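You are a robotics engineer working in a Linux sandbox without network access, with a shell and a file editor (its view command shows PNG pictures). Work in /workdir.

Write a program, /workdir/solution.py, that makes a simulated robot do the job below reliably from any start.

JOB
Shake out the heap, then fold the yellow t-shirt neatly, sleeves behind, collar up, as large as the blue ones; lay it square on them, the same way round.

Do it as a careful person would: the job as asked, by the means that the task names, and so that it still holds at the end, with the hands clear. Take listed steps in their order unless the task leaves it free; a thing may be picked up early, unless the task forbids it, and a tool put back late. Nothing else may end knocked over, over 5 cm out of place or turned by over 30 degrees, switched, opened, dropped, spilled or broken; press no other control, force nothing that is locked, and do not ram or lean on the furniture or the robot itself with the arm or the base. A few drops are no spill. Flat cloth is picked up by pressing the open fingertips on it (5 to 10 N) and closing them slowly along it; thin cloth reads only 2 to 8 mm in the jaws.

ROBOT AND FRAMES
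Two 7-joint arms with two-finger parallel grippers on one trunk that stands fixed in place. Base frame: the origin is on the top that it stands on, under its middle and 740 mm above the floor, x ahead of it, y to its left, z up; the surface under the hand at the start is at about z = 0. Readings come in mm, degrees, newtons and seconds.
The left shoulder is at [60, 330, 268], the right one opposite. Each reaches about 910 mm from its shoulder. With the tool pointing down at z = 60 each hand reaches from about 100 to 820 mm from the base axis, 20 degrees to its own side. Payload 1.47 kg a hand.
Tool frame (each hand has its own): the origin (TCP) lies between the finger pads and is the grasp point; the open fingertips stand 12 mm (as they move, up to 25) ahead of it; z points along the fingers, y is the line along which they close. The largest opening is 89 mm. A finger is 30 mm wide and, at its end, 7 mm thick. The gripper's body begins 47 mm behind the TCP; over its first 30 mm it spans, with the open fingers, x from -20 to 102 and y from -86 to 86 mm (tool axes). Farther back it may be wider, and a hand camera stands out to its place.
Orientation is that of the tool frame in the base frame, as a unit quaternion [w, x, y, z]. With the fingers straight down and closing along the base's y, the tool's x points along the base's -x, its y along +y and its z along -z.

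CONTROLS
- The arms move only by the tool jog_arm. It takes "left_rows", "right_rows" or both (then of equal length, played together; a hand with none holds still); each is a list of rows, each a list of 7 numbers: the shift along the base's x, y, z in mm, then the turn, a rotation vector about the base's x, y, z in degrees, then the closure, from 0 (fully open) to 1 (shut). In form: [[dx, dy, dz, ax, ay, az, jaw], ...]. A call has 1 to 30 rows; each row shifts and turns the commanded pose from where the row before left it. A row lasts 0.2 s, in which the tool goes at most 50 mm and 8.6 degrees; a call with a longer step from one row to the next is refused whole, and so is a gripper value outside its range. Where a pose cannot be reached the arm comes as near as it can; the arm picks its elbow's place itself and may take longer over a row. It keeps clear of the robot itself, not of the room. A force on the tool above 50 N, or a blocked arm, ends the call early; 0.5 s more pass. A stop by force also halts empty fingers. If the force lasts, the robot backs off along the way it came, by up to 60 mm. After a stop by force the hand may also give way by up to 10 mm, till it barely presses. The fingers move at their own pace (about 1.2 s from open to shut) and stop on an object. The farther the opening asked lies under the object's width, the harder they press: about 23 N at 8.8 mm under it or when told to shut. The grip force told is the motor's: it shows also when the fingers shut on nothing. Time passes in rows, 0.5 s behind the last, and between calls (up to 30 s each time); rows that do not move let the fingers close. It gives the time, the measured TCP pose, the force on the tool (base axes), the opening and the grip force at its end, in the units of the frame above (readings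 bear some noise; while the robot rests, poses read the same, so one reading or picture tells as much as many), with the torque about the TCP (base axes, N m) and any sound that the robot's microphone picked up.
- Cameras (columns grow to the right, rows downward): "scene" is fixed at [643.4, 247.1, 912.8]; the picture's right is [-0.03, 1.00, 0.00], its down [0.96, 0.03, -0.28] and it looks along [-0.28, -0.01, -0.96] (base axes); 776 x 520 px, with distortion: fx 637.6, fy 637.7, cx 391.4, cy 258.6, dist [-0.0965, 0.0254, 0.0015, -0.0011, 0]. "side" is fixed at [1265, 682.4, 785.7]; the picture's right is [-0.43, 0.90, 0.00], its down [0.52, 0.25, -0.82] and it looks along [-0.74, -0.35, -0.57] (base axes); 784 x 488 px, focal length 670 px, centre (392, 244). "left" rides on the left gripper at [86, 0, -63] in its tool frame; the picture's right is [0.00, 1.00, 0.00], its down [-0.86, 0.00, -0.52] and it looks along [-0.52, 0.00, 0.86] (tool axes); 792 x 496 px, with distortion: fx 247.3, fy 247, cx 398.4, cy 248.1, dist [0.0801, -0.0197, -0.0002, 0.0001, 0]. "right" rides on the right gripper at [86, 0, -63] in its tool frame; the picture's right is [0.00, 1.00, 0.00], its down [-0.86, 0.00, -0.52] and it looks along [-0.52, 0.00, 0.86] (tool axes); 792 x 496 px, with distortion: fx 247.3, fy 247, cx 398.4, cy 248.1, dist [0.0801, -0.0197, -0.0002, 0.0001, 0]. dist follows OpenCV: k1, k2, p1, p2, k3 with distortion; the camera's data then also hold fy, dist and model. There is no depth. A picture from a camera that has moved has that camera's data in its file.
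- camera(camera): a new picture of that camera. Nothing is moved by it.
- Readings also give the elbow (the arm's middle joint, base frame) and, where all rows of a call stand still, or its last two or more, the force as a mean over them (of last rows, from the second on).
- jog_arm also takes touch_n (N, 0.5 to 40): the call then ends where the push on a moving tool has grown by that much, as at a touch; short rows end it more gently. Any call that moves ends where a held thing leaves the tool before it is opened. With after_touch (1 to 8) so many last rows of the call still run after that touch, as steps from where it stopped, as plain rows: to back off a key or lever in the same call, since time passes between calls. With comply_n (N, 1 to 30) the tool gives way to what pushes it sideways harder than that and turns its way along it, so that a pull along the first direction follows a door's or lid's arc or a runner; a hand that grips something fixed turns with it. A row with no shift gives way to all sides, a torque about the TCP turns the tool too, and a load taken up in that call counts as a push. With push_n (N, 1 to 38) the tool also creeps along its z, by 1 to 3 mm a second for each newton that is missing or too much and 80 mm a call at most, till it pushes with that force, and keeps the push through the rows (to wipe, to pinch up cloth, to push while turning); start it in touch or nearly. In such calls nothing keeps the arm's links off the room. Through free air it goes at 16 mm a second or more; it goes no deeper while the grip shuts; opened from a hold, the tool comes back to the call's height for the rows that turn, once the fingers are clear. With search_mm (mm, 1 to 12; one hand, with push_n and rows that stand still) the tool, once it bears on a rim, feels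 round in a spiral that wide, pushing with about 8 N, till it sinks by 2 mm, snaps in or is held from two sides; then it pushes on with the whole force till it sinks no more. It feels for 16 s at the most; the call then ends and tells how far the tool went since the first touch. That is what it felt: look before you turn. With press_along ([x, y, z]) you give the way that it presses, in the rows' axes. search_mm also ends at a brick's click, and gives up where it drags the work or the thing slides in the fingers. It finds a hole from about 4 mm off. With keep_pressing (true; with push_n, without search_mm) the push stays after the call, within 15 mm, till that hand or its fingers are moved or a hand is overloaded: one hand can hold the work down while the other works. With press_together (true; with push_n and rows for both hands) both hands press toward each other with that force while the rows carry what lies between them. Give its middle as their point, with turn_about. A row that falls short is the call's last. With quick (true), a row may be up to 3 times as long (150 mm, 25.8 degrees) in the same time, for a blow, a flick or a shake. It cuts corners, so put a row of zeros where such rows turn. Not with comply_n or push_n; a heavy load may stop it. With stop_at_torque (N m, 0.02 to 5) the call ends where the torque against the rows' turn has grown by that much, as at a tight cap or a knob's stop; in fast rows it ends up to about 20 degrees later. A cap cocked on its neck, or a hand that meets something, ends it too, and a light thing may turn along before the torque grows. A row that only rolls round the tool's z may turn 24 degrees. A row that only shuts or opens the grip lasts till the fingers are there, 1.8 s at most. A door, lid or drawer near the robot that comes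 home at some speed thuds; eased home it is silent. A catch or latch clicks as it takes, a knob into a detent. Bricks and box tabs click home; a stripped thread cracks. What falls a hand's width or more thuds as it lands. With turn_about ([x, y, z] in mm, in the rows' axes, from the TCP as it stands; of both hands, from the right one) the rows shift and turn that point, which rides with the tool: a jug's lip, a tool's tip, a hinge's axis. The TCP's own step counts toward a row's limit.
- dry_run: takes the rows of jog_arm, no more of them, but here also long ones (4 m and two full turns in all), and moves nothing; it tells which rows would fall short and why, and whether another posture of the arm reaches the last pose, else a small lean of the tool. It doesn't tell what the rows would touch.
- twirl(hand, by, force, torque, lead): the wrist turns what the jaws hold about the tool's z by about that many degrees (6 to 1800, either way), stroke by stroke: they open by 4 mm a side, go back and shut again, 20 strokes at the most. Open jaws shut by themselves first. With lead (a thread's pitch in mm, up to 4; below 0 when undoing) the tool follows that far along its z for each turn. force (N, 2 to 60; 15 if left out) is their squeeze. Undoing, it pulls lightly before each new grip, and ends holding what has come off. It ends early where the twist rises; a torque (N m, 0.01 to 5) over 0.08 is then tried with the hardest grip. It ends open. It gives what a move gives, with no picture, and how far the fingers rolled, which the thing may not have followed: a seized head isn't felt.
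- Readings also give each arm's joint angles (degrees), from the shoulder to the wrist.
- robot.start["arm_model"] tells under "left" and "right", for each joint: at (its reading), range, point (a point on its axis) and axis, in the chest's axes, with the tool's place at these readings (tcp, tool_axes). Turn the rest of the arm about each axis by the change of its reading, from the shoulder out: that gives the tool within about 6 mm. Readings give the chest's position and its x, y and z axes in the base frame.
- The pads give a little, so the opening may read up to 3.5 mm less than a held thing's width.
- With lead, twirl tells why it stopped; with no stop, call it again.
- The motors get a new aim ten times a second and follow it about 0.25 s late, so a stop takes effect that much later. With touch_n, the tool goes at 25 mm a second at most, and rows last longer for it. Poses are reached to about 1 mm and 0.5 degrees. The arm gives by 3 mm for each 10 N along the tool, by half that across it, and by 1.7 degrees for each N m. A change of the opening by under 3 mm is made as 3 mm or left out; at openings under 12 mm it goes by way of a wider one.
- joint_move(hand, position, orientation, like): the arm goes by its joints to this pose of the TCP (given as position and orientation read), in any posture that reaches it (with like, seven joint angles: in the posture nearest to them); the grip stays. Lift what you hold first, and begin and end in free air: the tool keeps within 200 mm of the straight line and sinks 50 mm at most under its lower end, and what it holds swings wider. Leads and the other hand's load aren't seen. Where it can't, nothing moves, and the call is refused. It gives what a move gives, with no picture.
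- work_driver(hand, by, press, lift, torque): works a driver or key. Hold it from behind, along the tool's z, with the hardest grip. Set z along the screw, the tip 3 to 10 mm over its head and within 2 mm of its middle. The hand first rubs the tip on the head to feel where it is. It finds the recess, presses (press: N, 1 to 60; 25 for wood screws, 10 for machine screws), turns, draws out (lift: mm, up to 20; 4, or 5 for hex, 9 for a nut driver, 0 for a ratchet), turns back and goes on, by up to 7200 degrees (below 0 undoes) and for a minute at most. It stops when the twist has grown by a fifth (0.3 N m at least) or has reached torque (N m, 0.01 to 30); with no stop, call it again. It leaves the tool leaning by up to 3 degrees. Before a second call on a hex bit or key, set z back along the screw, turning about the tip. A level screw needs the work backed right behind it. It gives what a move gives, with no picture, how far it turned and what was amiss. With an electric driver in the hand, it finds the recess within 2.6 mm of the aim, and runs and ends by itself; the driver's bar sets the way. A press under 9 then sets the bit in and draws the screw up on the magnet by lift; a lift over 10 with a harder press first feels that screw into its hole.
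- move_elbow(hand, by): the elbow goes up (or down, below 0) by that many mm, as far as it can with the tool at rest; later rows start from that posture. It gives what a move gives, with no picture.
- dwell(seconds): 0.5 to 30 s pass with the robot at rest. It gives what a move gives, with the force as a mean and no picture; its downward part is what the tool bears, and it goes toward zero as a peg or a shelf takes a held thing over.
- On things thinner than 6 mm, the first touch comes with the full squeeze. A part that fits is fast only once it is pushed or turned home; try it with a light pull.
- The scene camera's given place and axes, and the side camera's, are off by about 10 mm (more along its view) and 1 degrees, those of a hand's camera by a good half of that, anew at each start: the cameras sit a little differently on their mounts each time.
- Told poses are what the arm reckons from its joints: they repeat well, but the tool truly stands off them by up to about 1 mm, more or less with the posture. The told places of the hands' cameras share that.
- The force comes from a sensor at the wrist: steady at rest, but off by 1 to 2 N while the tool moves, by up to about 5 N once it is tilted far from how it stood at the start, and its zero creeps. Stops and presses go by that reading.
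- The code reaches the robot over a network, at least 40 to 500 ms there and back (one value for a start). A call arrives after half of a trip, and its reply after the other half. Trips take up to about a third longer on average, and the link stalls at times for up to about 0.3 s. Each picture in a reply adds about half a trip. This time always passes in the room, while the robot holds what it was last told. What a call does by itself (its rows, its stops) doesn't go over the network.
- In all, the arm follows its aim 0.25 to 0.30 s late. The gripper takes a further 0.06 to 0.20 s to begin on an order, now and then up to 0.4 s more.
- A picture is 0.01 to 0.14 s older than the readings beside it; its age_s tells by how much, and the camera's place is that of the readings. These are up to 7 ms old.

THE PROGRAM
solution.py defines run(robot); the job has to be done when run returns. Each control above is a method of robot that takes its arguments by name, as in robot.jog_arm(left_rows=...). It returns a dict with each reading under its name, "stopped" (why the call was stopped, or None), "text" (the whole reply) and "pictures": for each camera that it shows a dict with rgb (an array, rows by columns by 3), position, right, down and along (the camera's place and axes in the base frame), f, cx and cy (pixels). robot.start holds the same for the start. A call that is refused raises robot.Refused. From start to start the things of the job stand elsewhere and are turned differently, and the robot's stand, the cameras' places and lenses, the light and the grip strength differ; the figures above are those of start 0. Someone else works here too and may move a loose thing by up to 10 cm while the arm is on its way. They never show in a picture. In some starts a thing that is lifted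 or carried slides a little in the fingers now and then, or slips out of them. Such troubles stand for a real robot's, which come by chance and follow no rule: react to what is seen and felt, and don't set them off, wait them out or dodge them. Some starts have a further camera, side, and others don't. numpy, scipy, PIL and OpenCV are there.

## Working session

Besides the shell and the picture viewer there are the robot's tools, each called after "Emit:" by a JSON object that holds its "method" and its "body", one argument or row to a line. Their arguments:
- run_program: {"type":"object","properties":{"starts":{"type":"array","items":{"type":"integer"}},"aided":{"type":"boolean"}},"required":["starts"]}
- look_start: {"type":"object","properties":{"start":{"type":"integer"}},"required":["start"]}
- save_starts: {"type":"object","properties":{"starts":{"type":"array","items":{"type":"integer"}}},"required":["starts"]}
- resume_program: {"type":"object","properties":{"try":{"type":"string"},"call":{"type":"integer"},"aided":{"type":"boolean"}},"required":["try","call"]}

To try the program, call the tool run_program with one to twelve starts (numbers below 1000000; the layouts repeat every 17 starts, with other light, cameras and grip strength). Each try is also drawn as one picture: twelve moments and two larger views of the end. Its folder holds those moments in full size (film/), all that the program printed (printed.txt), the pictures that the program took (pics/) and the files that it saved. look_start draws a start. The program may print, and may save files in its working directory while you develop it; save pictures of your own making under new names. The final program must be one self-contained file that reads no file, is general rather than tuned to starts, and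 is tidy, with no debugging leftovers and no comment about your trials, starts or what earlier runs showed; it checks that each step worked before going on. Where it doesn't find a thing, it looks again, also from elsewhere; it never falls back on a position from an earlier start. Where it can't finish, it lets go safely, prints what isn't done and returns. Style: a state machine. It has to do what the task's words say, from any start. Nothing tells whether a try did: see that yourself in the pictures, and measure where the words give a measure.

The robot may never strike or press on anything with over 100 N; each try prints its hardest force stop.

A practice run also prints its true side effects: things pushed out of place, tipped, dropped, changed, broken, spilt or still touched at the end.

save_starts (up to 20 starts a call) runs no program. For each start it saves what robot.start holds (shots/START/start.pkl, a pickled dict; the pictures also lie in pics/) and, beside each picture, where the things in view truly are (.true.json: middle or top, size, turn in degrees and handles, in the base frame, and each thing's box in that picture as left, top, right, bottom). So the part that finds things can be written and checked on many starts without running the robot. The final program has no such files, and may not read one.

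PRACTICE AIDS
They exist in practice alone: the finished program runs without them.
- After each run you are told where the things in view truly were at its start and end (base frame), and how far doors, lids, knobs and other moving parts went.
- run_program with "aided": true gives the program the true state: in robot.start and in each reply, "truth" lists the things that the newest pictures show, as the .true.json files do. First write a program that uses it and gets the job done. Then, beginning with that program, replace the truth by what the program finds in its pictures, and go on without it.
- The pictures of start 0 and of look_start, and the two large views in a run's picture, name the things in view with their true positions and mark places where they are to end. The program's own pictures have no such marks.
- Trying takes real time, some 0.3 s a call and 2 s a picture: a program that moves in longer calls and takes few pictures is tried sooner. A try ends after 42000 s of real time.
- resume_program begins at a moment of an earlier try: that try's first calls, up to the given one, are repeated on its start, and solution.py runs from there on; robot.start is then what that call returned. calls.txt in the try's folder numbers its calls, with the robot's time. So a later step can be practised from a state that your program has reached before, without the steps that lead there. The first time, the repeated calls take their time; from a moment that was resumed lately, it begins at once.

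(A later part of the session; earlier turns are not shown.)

View /tmp/m.jpg

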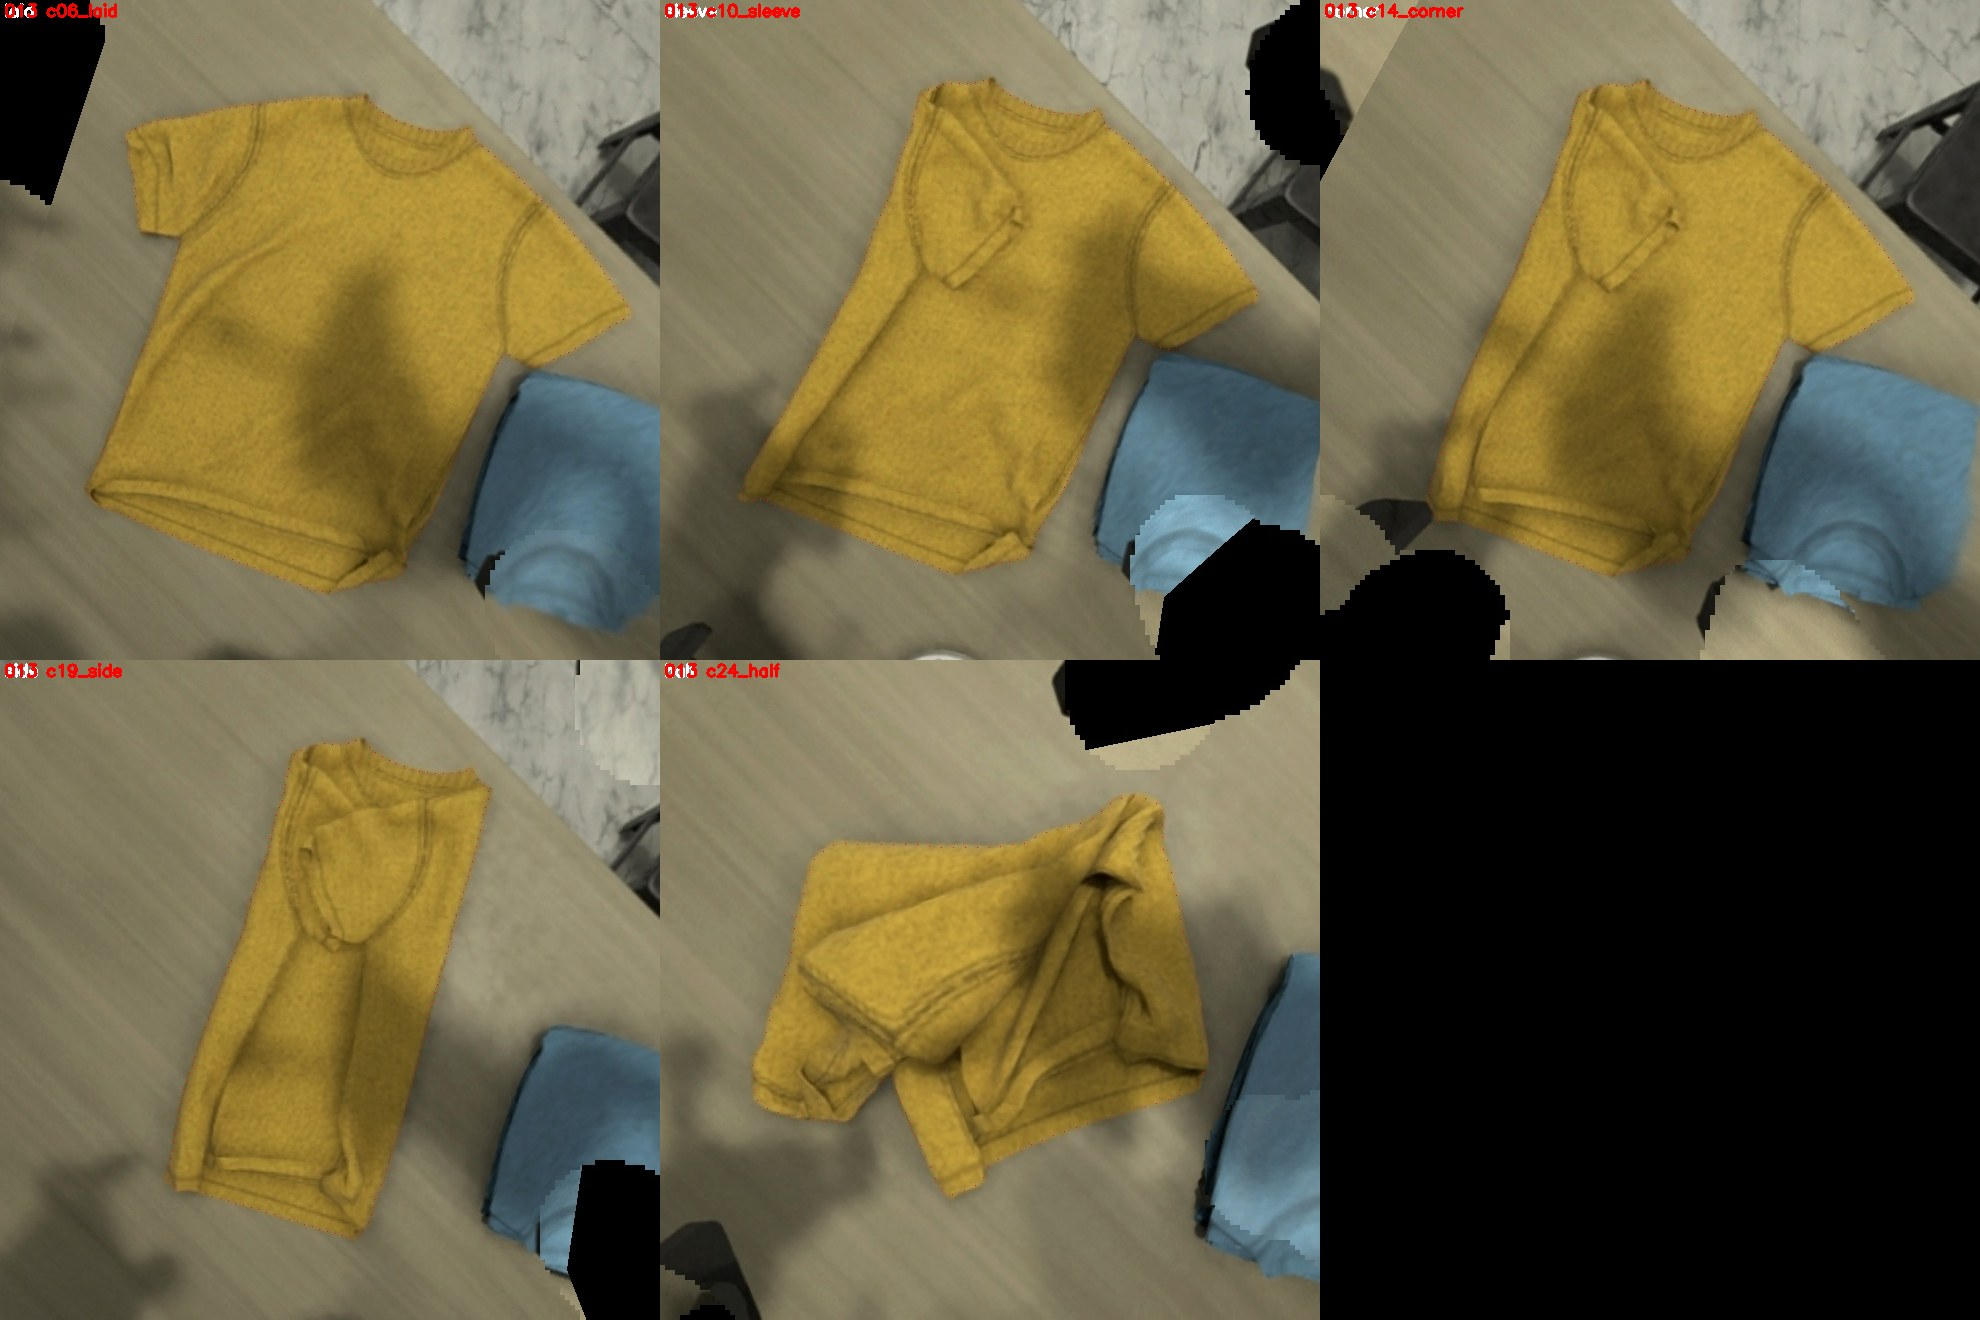

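```bash
cd /workdir; python dev/ms.py 4 500 '013*/p0[1-9]*.jpg' '013*/p1[1-8]*.jpg'; sed -n 4,30p runs/013_start1/printed.txt | grep "^   "; grep -A11 "COURSE" runs/013_start1/printed.txt | sed -n 50,80p
```

```text
       [686. 477. 108.] yaw 61 lean 6 toward -102
       [686. 477.   3.] yaw 71 lean 8 toward -155
       [685. 465. 139.] yaw 31 lean 13 toward -106
       [754. 428. 370.] yaw 28 lean 62 toward -43
       [822. 390. 462.] yaw 35 lean 82 toward -44
       [827. 409. 462.] yaw 16 lean 64 toward -40
       [675. 444. 327.] yaw 28 lean 61 toward -47
       [497. 485. 170.] yaw 14 lean 46 toward -58
       [320. 526.  12.] yaw -8 lean 13 toward -96
       [289. 533.  15.] yaw -12 lean 20 toward -139
       [289. 533. 117.] yaw -6 lean 29 toward -107
       [569. 183. 108.] yaw 69 lean 16 toward 65
       [569. 183.   3.] yaw 68 lean 17 toward 90
       [579. 187. 139.] yaw 63 lean 21 toward 45
       [667. 144. 370.] yaw 34 lean 37 toward 38
       [756. 101. 462.] yaw -9 lean 58 toward 32
       [751.  82. 462.] yaw -9 lean 58 toward 31
       [599. 117. 327.] yaw 4 lean 28 toward 40
       [422. 158. 170.] yaw 7 lean 0 toward 0
       [245. 199.  12.] yaw 7 lean 0 toward 0
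       [213. 206.  15.] yaw 7 lean 0 toward 0
       [213. 206. 117.] yaw 7 lean 0 toward 0
40 joint_move left  | think 1.0 real 17/851 t 301.6(+6.9)  l[313, 512, 133] w89.0 f2 r[461, 150, 432] w89.0 f1 dq 1
--
  COURSE left strain 0.4
       [219. 273. 108.] yaw -19 lean 24 toward 151
       [219. 273.   3.] yaw -17 lean 18 toward 144
       [224. 286.  14.] yaw -18 lean 21 toward 162
       [224. 288.  26.] yaw -18 lean 19 toward 160
       [225. 289.  32.] yaw -18 lean 21 toward -178
       [226. 291.  31.] yaw -21 lean 25 toward -152
       [226. 293.  24.] yaw -21 lean 29 toward -146
       [227. 294.  16.] yaw -17 lean 34 toward -139
       [238. 323.  19.] yaw -18 lean 31 toward -143
       [238. 323. 121.] yaw -22 lean 29 toward -163
  COURSE right strain 0.0
       [489.  22. 108.] yaw 160 lean 8 toward 66
       [489.  22.   3.] yaw 159 lean 6 toward 79
       [506.  66.  54.] yaw 162 lean 3 toward 143
       [524. 114. 104.] yaw 162 lean 2 toward 130
       [544. 167. 123.] yaw 162 lean 8 toward 47
       [565. 221. 109.] yaw 162 lean 16 toward 76
       [583. 268.  64.] yaw 161 lean 33 toward 63
       [595. 300.  16.] yaw 159 lean 40 toward 57
       [607. 330.  19.] yaw 155 lean 41 toward 52
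       [607. 330. 121.] yaw 151 lean 51 toward 41
55 joint_move left  | think 3.1 real 15/1104 t 326.0(+5.5)  l[287, 228, 204] w89.0 f4 r[426, 233, 460] w89.0 f1 dq 0
--
  COURSE left strain 0.4
       [698. 317. 111.] yaw 72 lean 11 toward -134
       [698. 317.   6.] yaw 70 lean 14 toward -137
       [639. 340.  77.] yaw 70 lean 13 toward -114
       [573. 365. 145.] yaw 66 lean 17 toward -129
```

View /tmp/m.jpg

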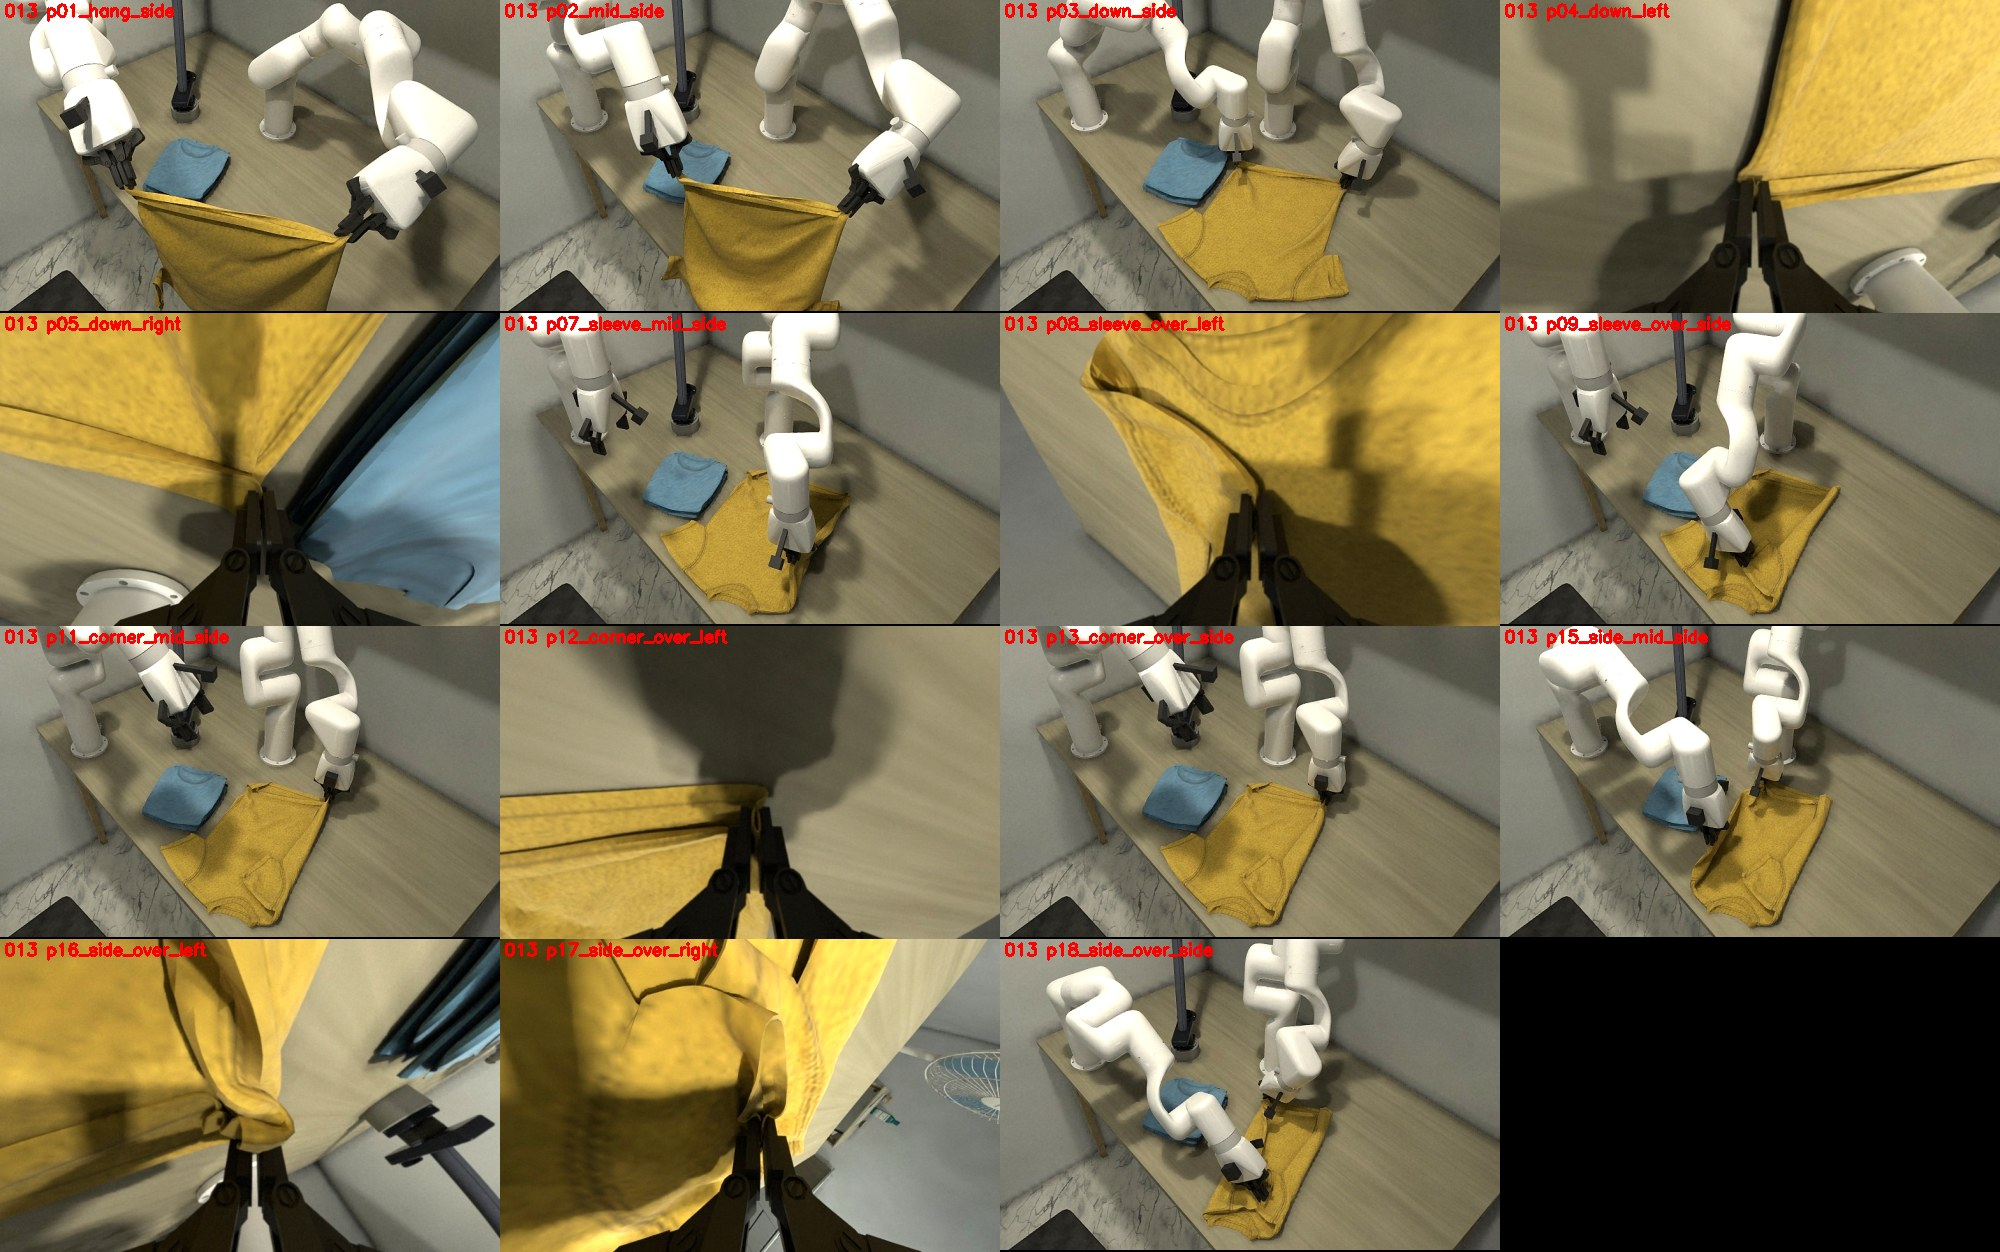

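```bash
cd /workdir; head -3 runs/013_start1/calls.txt; sed -n 168,182p runs/013_start1/calls.txt; grep -n -A7 "^68 jog" runs/013_start1/printed.txt | cut -c1-200; ls runs/013_start1/pics | tail -30 | grep png | tr '\n' ' '
```

```text
1 8.2 s dry_run
2 8.4 s camera
3 8.7 s camera
168 341.3 s camera
169 341.5 s camera
170 345.2 s jog_arm
171 348.6 s joint_move
172 350.9 s joint_move
173 351.0 s camera
174 351.3 s camera
175 351.5 s camera
176 357.8 s joint_move
177 360.0 s joint_move
178 362.0 s joint_move
179 363.3 s joint_move
180 365.3 s joint_move
181 365.4 s camera
182 366.0 s camera
164:68 jog_arm 9  | think 0.0 real 69/1404 t 345.2(+4.3)  l[242, 328, 152] w89.0 f3 r[585, 322, 147] w89.0 f1
165-69 joint_move left  | think 0.2 real 8/1412 t 348.6(+3.4)  l[270, 423, 345] w89.0 f0 r[585, 322, 146] w89.0 f1 dq 1
166-70 joint_move right  | think 0.0 real 7/1419 t 350.9(+2.3)  l[270, 423, 345] w89.0 f1 r[412, 230, 449] w89.0 f1 dq 1
167-71 camera right  | think 0.0 real 3/1422 t 350.9(+0.0) 
168-72 camera left  | think 0.0 real 3/1425 t 350.9(+0.0) 
169-73 camera scene  | think 0.0 real 2/1427 t 350.9(+0.0) 
170-  SEE side area 98180.0 {'size': None, 'top_z': 36.0, 'lies_open': 0.54, 'own_corners': [[263.0, 465.0, 5.0], [267.0, 340.0, 9.0], [604.0, 349.0, 26.0], [582.0, 280.0, 16.0]], 'neck': [680.0, 249.
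171-profile [ 99. 101.  97. 100.  98.  97.  96.  94.  94.  91.  91.  89.  87.  86.  82.  82.  80.  78.  76.  75.  73.  73.  71.  69.  67.  68.  64.]
201_right.png 202_side.png 206_right.png 207_left.png 208_scene.png 214_left.png 215_right.png 220_side.png 222_left.png 223_right.png 224_side.png 228_right.png 229_left.png 230_scene.png 231_side.png 
```

```bash
cd /workdir; cat >> dev/lab.py <<'E'

def drop(frame,gap): return np.abs(frame[2,:2])@[15,gap/2+7]
def let_go2(L,c):
    gap=max(L.body.width(h) for h in c)+20; up={h:drop(x.frames[-3],gap)*UP for h,x in c.items()}
    (L.rows(c).by({h:u*.6+.5*UP for h,u in up.items()},opening=gap,least=2).to({h:(x.positions[-2]+up[h],x.frames[-2]) for h,x in c.items()},120)
      .to(poses(c,-1),250,WIDEST).play())
def hh_lay2(L,frame,spot):
    h=L.handler; sides=dict(zip(HANDS,(1,-1) if frame.side[1]>0 else (-1,1))); keys={}
    grips={k:Grip(frame.at([sides[k]*L.outline.extent(frame.at([0,16]),sides[k]*frame.side),13])+3*UP,sides[k]*frame.side) for k in HANDS}
    span=norm(grips['left'].held-grips['right'].held); mid=(grips['left'].held+grips['right'].held)/2; print('span',span)
    a0=bearing(grips['left'].held-grips['right'].held); ends={k:(1 if (spot.side[1]>0)==(k=='left') else -1) for k in HANDS}; turn=wrap(bearing(ends['left']*spot.side)-a0)
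    top=spot.at([0,535])+462*UP
    for k,g in grips.items():
        s=1 if k=='left' else -1; yaw=g.yaws(h.bases[k])[0]; ks=g.keys(yaw,h.bases[k])
        for sh,he in((.1,.3),(.55,.8),(1,1)): ks.append(Key(at_height(mid+sh*(top-mid)+s*heading(a0+sh*turn)*(span/2-4+10*sh),he*462),yaw+sh*turn,85*he,40*he+35,40))
        out=ends[k]*spot.side
        for sh,w,roll,pitch in((.7,10,75,60),(.35,10,55,55),(.08,8,35,40)): ks.append(Key(spot.at([0,15+sh*520])+out*(span/2+w)+(sh*450+12)*UP,yaw+turn,roll,pitch,30))
        way=unit(out-.5*spot.up); end=spot.at([0,13])+out*(span/2)+10*UP
        ks+=[Key(p,yaw+turn,12,25,20,-22*way) for p in(end,end+30*way,end+30*way+HOVER*UP)]; keys[k]=ks
    c=h.plan(keys); describe(c); L.take(grips,c)
    L.rows().by(25*UP,130).along(c,[2],300).along(c,[3,4],420).rest(1).along(c,[5,6,7,8],300).play(); L.grip('down'); L.snap('down',[*HANDS,L.cam]); let_go2(L,c)
def fold2(L,grips,targets,tag,height=5,speed=200,snap=False):
    h=L.handler; g,c=h.plan_any([o for _,o in h.hands_for(list(zip(grips,targets)))],fold_keys); describe(c); L.take(g,c,height)
    n=len(next(iter(c.values())).positions)
    if snap: L.rows(c).along(c,range(2,5),speed).play(); L.snap(tag+'_mid',[*c,L.cam])
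    L.rows(c).along(c,range(5 if snap else 2,n-2),speed).play(); L.grip('over'); L.snap(tag+'_over',[*c,L.cam][:3 if snap else 1]); let_go2(L,c)
def refit(L,F,folds,busy):
    p=pattern(folds); p=p[(p[:,0]*busy<70)&(np.abs(p[:,0])<175)]; F=fit_pattern(L.outline,p,[F]); print('  FRAME',F.origin,round(F.angle,1),*[side_profile(L.outline,F,s)[1][::2] for s in(1,-1)],sep='\n   '); return F
def hang_keys(g,aim,yaw,base):
    goal,ahead,z=aim; turn=wrap(bearing(ahead)-bearing(g.outward)); ks=g.keys(yaw,base); top=goal-ahead*235+(z+225)*UP
    ks+=[Key(g.held+g.outward*70+35*UP,yaw,15,30,10),Key(g.held-g.outward*40+200*UP,yaw,25,30,15),Key(g.held-g.outward*80+290*UP,yaw,25,30,15),Key(top+40*UP,yaw+turn,25,30,10),Key(top,yaw+turn,20,25,8)]
    ks+=[Key(goal-ahead*d+(z+e)*UP,yaw+turn,12,20,6,-l*ahead) for d,e,l in((130,135,12),(50,55,22),(0,16,26),(-25,20,26),(-25,120,12))]
    return ks
E
cat > q/22.py <<'E'
L=X(robot,1,(287,59,164))
if hasattr(robot,'c'): L.see('start',F1.at(pattern())[pattern()[:,1]<330])
else: L.outline=pickle.load(open(glob.glob('/workdir/runs/012*/see_start.pkl')[0],'rb'))[0]
F=fit_pattern(L.outline,pattern()[pattern()[:,1]<230],[F1]); print(F.origin,F.angle)
spot=Frame([258,380,0],344); hh_lay2(L,F,spot); L.see('laid',spot.at(pattern()))
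sp=Spread(L.outline,L.views,1); F=sp.frame; print('SPREAD',F.origin,F.angle,np.array(sp.flaws)*10,sp.face,getattr(sp,'contrast',None)); folds={}
for side in(1,-1):
    for n in range(3):
        ups,outs=side_profile(L.outline,F,side)
        if outs.max()<120: break
        if n==0: k=(outs-500*((ups<290)|(ups>400))).argmax(); g=Grip(F.at([side*(outs[k]-3),ups[k]])+3*UP,side*F.side)
        else: k=(outs-ups/20).argmax(); g=Grip(F.at([side*outs[k],ups[k]+6])+3*UP,side*F.side,np.clip((outs[k]-107)/2.2,8,11))
        x,y=F.local(g.held); fold2(L,[g],[F.at([side*min(214-side*x,side*x-10),y])+(15+10*(n==0 and side<0))*UP],f's{side}_{n}')
        L.see(f's{side}_{n}',F.at(pattern()),6); F=refit(L,F,folds,side)
    folds[side]=np.median(side_profile(L.outline,F,side)[1])
F=refit(L,F,folds,0); F=Frame(F.at([(folds[1]-folds[-1])/2,0]),F.angle)
g=[Grip(F.at([x,200+L.outline.extent(F.at((x,200)),F.up)])+5*UP,F.up,12) for x in(86,-86)]
fold2(L,g,[mirror(F,x,1,236,26) for x in g],'half',height=8,speed=240,snap=True); L.see('half',ring(F.at([0,117]),190),15,half=220)
b=L.outline.box().facing(F.angle+180); print('BOX',b.origin,b.angle,b.size); L.side('packet')
h=L.handler; pile=L.room.pile; g=Grip(b.origin-b.up*L.outline.extent(b.origin,-b.up)+5*UP,-b.up,14); goal=pile.at([0,-116+30])
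g,c=h.plan_any([o for _,o in h.hands_for([(g,(goal,-pile.up,41))])],hang_keys); describe(c); L.take(g,c,15)
L.rows(c).along(c,[2],120).play(); L.snap('dragged',[*c,L.cam])
L.rows(c).along(c,[3,4],220).play(); L.grip('hang'); L.snap('hang',[*HANDS,'scene',L.cam])
L.rows(c).along(c,[5,6],200).rest(2).along(c,[7,8,9],200).play(); L.snap('laid',[*c,L.cam]); let_go2(L,c)
L.see('pile',ring(pile.origin,190),55,half=220); b=L.outline.box().facing(pile.angle); print('BOX',pile.local(b.origin),b.angle-pile.angle,b.size); L.side('end')
E
timeout 550 python /tmp/dry.py q/22.py | cut -c1-160 | grep -v '^[0-9]* camera' | grep -v "joint_move\|jog_arm" | awk '/COURSE/{n++} !(n>2 && n<7 && /yaw/)'
```

```text
clock 07:08:30
   MOCK clearance -22 jm {'left': (-22, 13, -22, [322.0, 453.0, 351.0]), 'right': (152, 4, 152, [385.0, 68.0, 343.0])}
  SEE start area 169604.0 {'size': None, 'top_z': 129.0, 'lies_open': 0.18, 'own_corners': [[588.0, 416.0, 2.0], [509.0, 435.0, 1.0], [551.0, 553.0, 1.0], [539.
[630.9 333.9   0. ] 157.01587789743812
span 290.8
  COURSE left strain 0.3
       [681. 485. 108.] yaw -47 lean 16 toward -72
       [681. 485.   3.] yaw -38 lean 13 toward -66
       [688. 460. 139.] yaw -44 lean 45 toward -72
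       [751. 419. 370.] yaw -43 lean 56 toward -41
       [814. 378. 462.] yaw 1 lean 77 toward -44
       [665. 425. 327.] yaw -26 lean 64 toward -67
       [490. 475. 170.] yaw -41 lean 34 toward -94
       [355. 512.  48.] yaw -42 lean 17 toward -79
       [311. 516.  10.] yaw -30 lean 29 toward -81
       [305. 546.  10.] yaw -30 lean 24 toward -85
       [305. 546. 115.] yaw -33 lean 29 toward -89
  COURSE right strain 0.7
       [557. 193. 108.] yaw 13 lean 22 toward 50
       [557. 193.   3.] yaw 5 lean 14 toward 27
       [580. 197. 139.] yaw 16 lean 27 toward 18
       [655. 142. 370.] yaw 17 lean 35 toward 31
       [731.  87. 462.] yaw 18 lean 45 toward 16
       [579. 126. 327.] yaw 12 lean 22 toward 15
       [405. 176. 170.] yaw 13 lean 10 toward -103
       [270. 217.  48.] yaw 16 lean 11 toward -63
       [230. 237.  10.] yaw 14 lean 19 toward 34
       [210. 215.  10.] yaw 12 lean 18 toward 43
       [210. 215. 115.] yaw 12 lean 18 toward 40
  AIM left [-6.  0.  0.]
  AIM right [0. 0. 0.]
  GRIP shut l w3.5 g0 z3.0 f[0 0 0] r w3.5 g0 z3.0 f[0 0 0]
  GRIP down l w3.5 g0 z10.0 f[0 0 0] r w3.5 g0 z10.0 f[0 0 0]
   MOCK clearance 8 jm {'left': (41, 14, 41, [553.0, 478.0, 316.0]), 'right': (114, 4, 114, [210.0, 215.0, 115.0])}
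  SEE laid area 166108.0 {'size': None, 'top_z': 129.0, 'lies_open': 0.18, 'own_corners': [[588.0, 416.0, 2.0], [509.0, 435.0, 1.0], [551.0, 553.0, 1.0], [539.0
SPREAD [250.8 382.6   0. ] -14.827860667166833 [3.5 0.2 1.7 2.4 2.2] 1 0.03182412
  COURSE left strain 0.0
  AIM left [ 0.  -1.5  0. ]
  GRIP shut l w3.5 g0 z3.0 f[0 0 0] r w89.0 g0 z308.2 f[0 0 0]
  GRIP over l w3.5 g0 z15.0 f[0 0 0] r w89.0 g0 z308.2 f[0 0 0]
  SEE s1_0 area 144076.0 {'size': None, 'top_z': 129.0, 'lies_open': 0.18, 'own_corners': [[588.0, 416.0, 2.0], [509.0, 435.0, 1.0], [551.0, 553.0, 1.0], [539.0
  FRAME
   [251.2 377.4   0. ]
   -14.7
   [154. 162. 162. 162. 162. 162. 162. 162. 162. 160. 155. 147. 143. 135. 130. 126. 124. 120. 118. 114. 109. 107. 105. 101.  97.  92.  90.]
   [170. 170. 170. 170. 170. 170. 170. 170. 170. 170. 170. 169. 169. 170. 170. 171. 214. 227. 237. 249. 257. 243. 221. 202. 180. 163. 135.]
  COURSE right strain 1.0
  AIM right [ 0.  -1.5  0. ]
  GRIP shut l w89.0 g0 z197.5 f[0 0 0] r w3.5 g0 z3.0 f[0 0 0]
  GRIP over l w89.0 g0 z197.5 f[0 0 0] r w3.5 g0 z15.0 f[0 0 0]
  SEE s1_1 area 138644.0 {'size': None, 'top_z': 129.0, 'lies_open': 0.18, 'own_corners': [[588.0, 416.0, 2.0], [509.0, 435.0, 1.0], [551.0, 553.0, 1.0], [539.0
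  FRAME
   [250.2 378.3   0. ]
   -15.0
   [ 94. 100. 106. 112. 120. 126. 132. 136. 145. 153. 152. 148. 142. 137. 133. 127. 125. 120. 118. 114. 112. 109. 105. 101.  99.  94.  90.]
   [170. 170. 171. 171. 170. 171. 169. 169. 169. 169. 170. 170. 170. 170. 170. 170. 214. 227. 239. 250. 258. 245. 223. 204. 183. 162. 140.]
  COURSE right strain 0.8
  AIM right [ 3. -3.  0.]
  GRIP shut l w89.0 g0 z315.5 f[0 0 0] r w3.5 g0 z3.7 f[0 0 0]
  GRIP over l w89.0 g0 z315.5 f[0 0 0] r w3.5 g0 z15.0 f[0 0 0]
  SEE s1_2 area 138824.0 {'size': None, 'top_z': 129.0, 'lies_open': 0.18, 'own_corners': [[588.0, 416.0, 2.0], [509.0, 435.0, 1.0], [551.0, 553.0, 1.0], [539.0
  FRAME
   [251.  378.2   0. ]
   -14.8
   [ 94. 100. 106. 112. 118. 125. 131. 138. 147. 153. 155. 151. 142. 140. 134. 132. 128. 122. 119. 117. 113. 111. 104. 102. 100.  94.  92.]
   [170. 170. 171. 170. 170. 170. 170. 171. 171. 169. 169. 169. 169. 169. 169. 169. 213. 227. 238. 250. 256. 242. 223. 204. 180. 162. 139.]
  COURSE left strain 0.0
  AIM left [-4.5  1.5  0. ]
  GRIP shut l w3.5 g0 z3.0 f[0 0 0] r w89.0 g0 z236.9 f[0 0 0]
  GRIP over l w3.5 g0 z25.0 f[0 0 0] r w89.0 g0 z236.9 f[0 0 0]
  SEE s-1_0 area 116280.0 {'size': None, 'top_z': 129.0, 'lies_open': 0.18, 'own_corners': [[588.0, 416.0, 2.0], [509.0, 435.0, 1.0], [551.0, 553.0, 1.0], [539.
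  FRAME
   [250.2 363.    0. ]
   -10.9
   [ 83.  92.  99. 105. 114. 121. 129. 139. 150. 155. 154. 151. 146. 143. 140. 135. 133. 130. 127. 126. 123. 120. 119. 114. 113. 110. 107.]
   [115. 186. 185. 183. 181. 178. 179. 177. 173. 159. 151. 142. 136. 131. 126. 125. 119. 113. 108. 105. 103.  97.  93.  89.  88.  83.  80.]
  COURSE left strain 0.4
       [319. 528. 108.] yaw -7 lean 17 toward -165
       [319. 528.   3.] yaw -9 lean 12 toward -158
       [314. 502.  23.] yaw -10 lean 13 toward 164
       [310. 483.  44.] yaw -8 lean 12 toward 162
       [306. 461.  53.] yaw -6 lean 17 toward 137
       [302. 440.  48.] yaw -8 lean 20 toward 134
       [298. 421.  33.] yaw -8 lean 27 toward 113
       [296. 408.  15.] yaw -6 lean 29 toward 110
       [289. 376.  18.] yaw -8 lean 26 toward 109
       [289. 376. 120.] yaw -10 lean 22 toward 128
  AIM left [-6.  0.  0.]
  GRIP shut l w3.5 g0 z3.0 f[0 0 0] r w89.0 g0 z428.9 f[0 0 0]
  GRIP over l w3.5 g0 z15.0 f[0 0 0] r w89.0 g0 z428.9 f[0 0 0]
  SEE s-1_1 area 113808.0 {'size': None, 'top_z': 129.0, 'lies_open': 0.18, 'own_corners': [[588.0, 416.0, 2.0], [509.0, 435.0, 1.0], [551.0, 553.0, 1.0], [539.
  FRAME
   [226.8 326.3   0. ]
   -5.4
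   [111. 114. 116. 120. 123. 125. 128. 130. 133. 136. 136. 135. 131. 129. 128. 122. 123. 121. 120. 119. 119. 117. 116. 114. 113. 111. 110.]
   [ 75. 133. 140. 142. 141. 143. 142. 146. 145. 149. 148. 152. 151. 155. 152. 146. 139. 132. 124. 118. 113. 107. 101.  93.  87.  81.  75.]
  COURSE left strain 0.2
       [467. 448. 108.] yaw -7 lean 8 toward -130
       [467. 448.   3.] yaw -7 lean 6 toward -118
       [465. 429.  14.] yaw -6 lean 4 toward -179
       [465. 421.  26.] yaw -8 lean 3 toward -170
       [464. 411.  31.] yaw -7 lean 6 toward 123
       [463. 402.  30.] yaw -6 lean 13 toward 87
       [462. 394.  23.] yaw -7 lean 20 toward 95
       [462. 388.  15.] yaw -5 lean 22 toward 95
       [459. 356.  18.] yaw -7 lean 23 toward 92
       [459. 356. 120.] yaw -7 lean 9 toward 119
  AIM left [ 3.  -1.5  0. ]
  GRIP shut l w3.5 g0 z11.2 f[0 0 0] r w89.0 g0 z425.1 f[0 0 0]
  GRIP over l w3.5 g0 z15.0 f[0 0 0] r w89.0 g0 z425.1 f[0 0 0]
  SEE s-1_2 area 111580.0 {'size': None, 'top_z': 129.0, 'lies_open': 0.18, 'own_corners': [[588.0, 416.0, 2.0], [509.0, 435.0, 1.0], [551.0, 553.0, 1.0], [539.
  FRAME
   [236.8 324.    0. ]
   -5.4
   [110. 114. 116. 119. 121. 125. 128. 131. 133. 136. 134. 133. 131. 128. 126. 123. 123. 122. 120. 119. 118. 119. 117. 115. 115. 111. 110.]
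   [ 71. 130. 140. 138. 137. 137. 136. 136. 135. 137. 136. 136. 136. 137. 136. 136. 134. 132. 126. 118. 112. 107. 102.  95.  87.  82.  78.]
  FRAME
   [239.2 329.2   0. ]
   -7.3
   [114. 117. 120. 122. 124. 126. 129. 132. 132. 134. 134. 132. 130. 126. 124. 120. 120. 118. 116. 114. 114. 112. 110. 109. 107. 103. 101.]
   [ 92. 133. 135. 133. 135. 135. 135. 135. 135. 135. 137. 137. 137. 137. 139. 139. 136. 135. 127. 121. 115. 112. 107. 100.  93.  89.  86.]
  COURSE left strain 0.3
       [639. 371. 110.] yaw 75 lean 17 toward -124
       [639. 371.   5.] yaw 78 lean 22 toward -119
       [591. 377.  57.] yaw 75 lean 5 toward -160
       [541. 384. 107.] yaw 74 lean 8 toward -156
       [485. 391. 128.] yaw 77 lean 15 toward -109
       [429. 398. 115.] yaw 85 lean 17 toward -50
       [379. 405.  73.] yaw 84 lean 12 toward -112
       [346. 409.  26.] yaw 85 lean 23 toward -64
       [314. 413.  29.] yaw 73 lean 11 toward -108
       [314. 413. 131.] yaw 81 lean 16 toward -154
  COURSE right strain 0.0
       [673. 193. 110.] yaw 54 lean 47 toward 63
       [673. 193.   5.] yaw 53 lean 41 toward 61
       [612. 201.  77.] yaw 50 lean 39 toward 78
       [542. 210. 146.] yaw 45 lean 38 toward 91
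       [463. 220. 174.] yaw 51 lean 22 toward 75
       [385. 230. 154.] yaw 49 lean 17 toward 58
       [314. 239.  93.] yaw 46 lean 22 toward 60
       [267. 245.  26.] yaw 48 lean 20 toward 50
       [235. 250.  29.] yaw 47 lean 18 toward 41
       [235. 250. 131.] yaw 51 lean 17 toward 90
  AIM left [-3.  -1.5  0. ]
  AIM right [1.5 3.  0. ]
  GRIP shut l w3.5 g0 z6.3 f[0 0 0] r w3.5 g0 z3.0 f[0 0 0]
  GRIP over l w3.5 g0 z26.0 f[0 0 0] r w3.5 g0 z26.0 f[0 0 0]
  SEE half area 70596.0 {'size': None, 'top_z': 129.0, 'lies_open': 0.18, 'own_corners': [[588.0, 416.0, 2.0], [509.0, 435.0, 1.0], [551.0, 553.0, 1.0], [539.0,
BOX [363.9 348.1   0. ] 164.703805864721 [319.3 223. ]
  COURSE left strain 1.4
       [456. 323. 110.] yaw 77 lean 9 toward 116
       [456. 323.   5.] yaw 78 lean 9 toward 119
       [508. 309.  40.] yaw 72 lean 11 toward 78
       [402. 338. 205.] yaw 77 lean 23 toward 49
       [363. 348. 295.] yaw 79 lean 22 toward 45
       [144. 100. 306.] yaw 75 lean 15 toward 65
       [144. 100. 266.] yaw 77 lean 14 toward 88
       [245.  71. 176.] yaw 76 lean 11 toward 146
       [322.  49.  96.] yaw 74 lean 25 toward 140
       [370.  35.  57.] yaw 74 lean 28 toward 138
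       [394.  28.  61.] yaw 75 lean 26 toward 159
       [394.  28. 161.] yaw 76 lean 17 toward 125
  AIM left [-1.5  0.   0. ]
  GRIP shut l w3.5 g0 z4.6 f[0 0 0] r w89.0 g0 z253.2 f[0 0 0]
  GRIP hang l w3.5 g0 z295.0 f[0 0 0] r w89.0 g0 z253.2 f[0 0 0]
  SEE pile area 29068.0 {'size': None, 'top_z': 129.0, 'lies_open': 0.18, 'own_corners': [[588.0, 416.0, 2.0], [509.0, 435.0, 1.0], [551.0, 553.0, 1.0], [539.0,
BOX [10.5 30.7] -4.876302268530566 [202.5 153.9]
```

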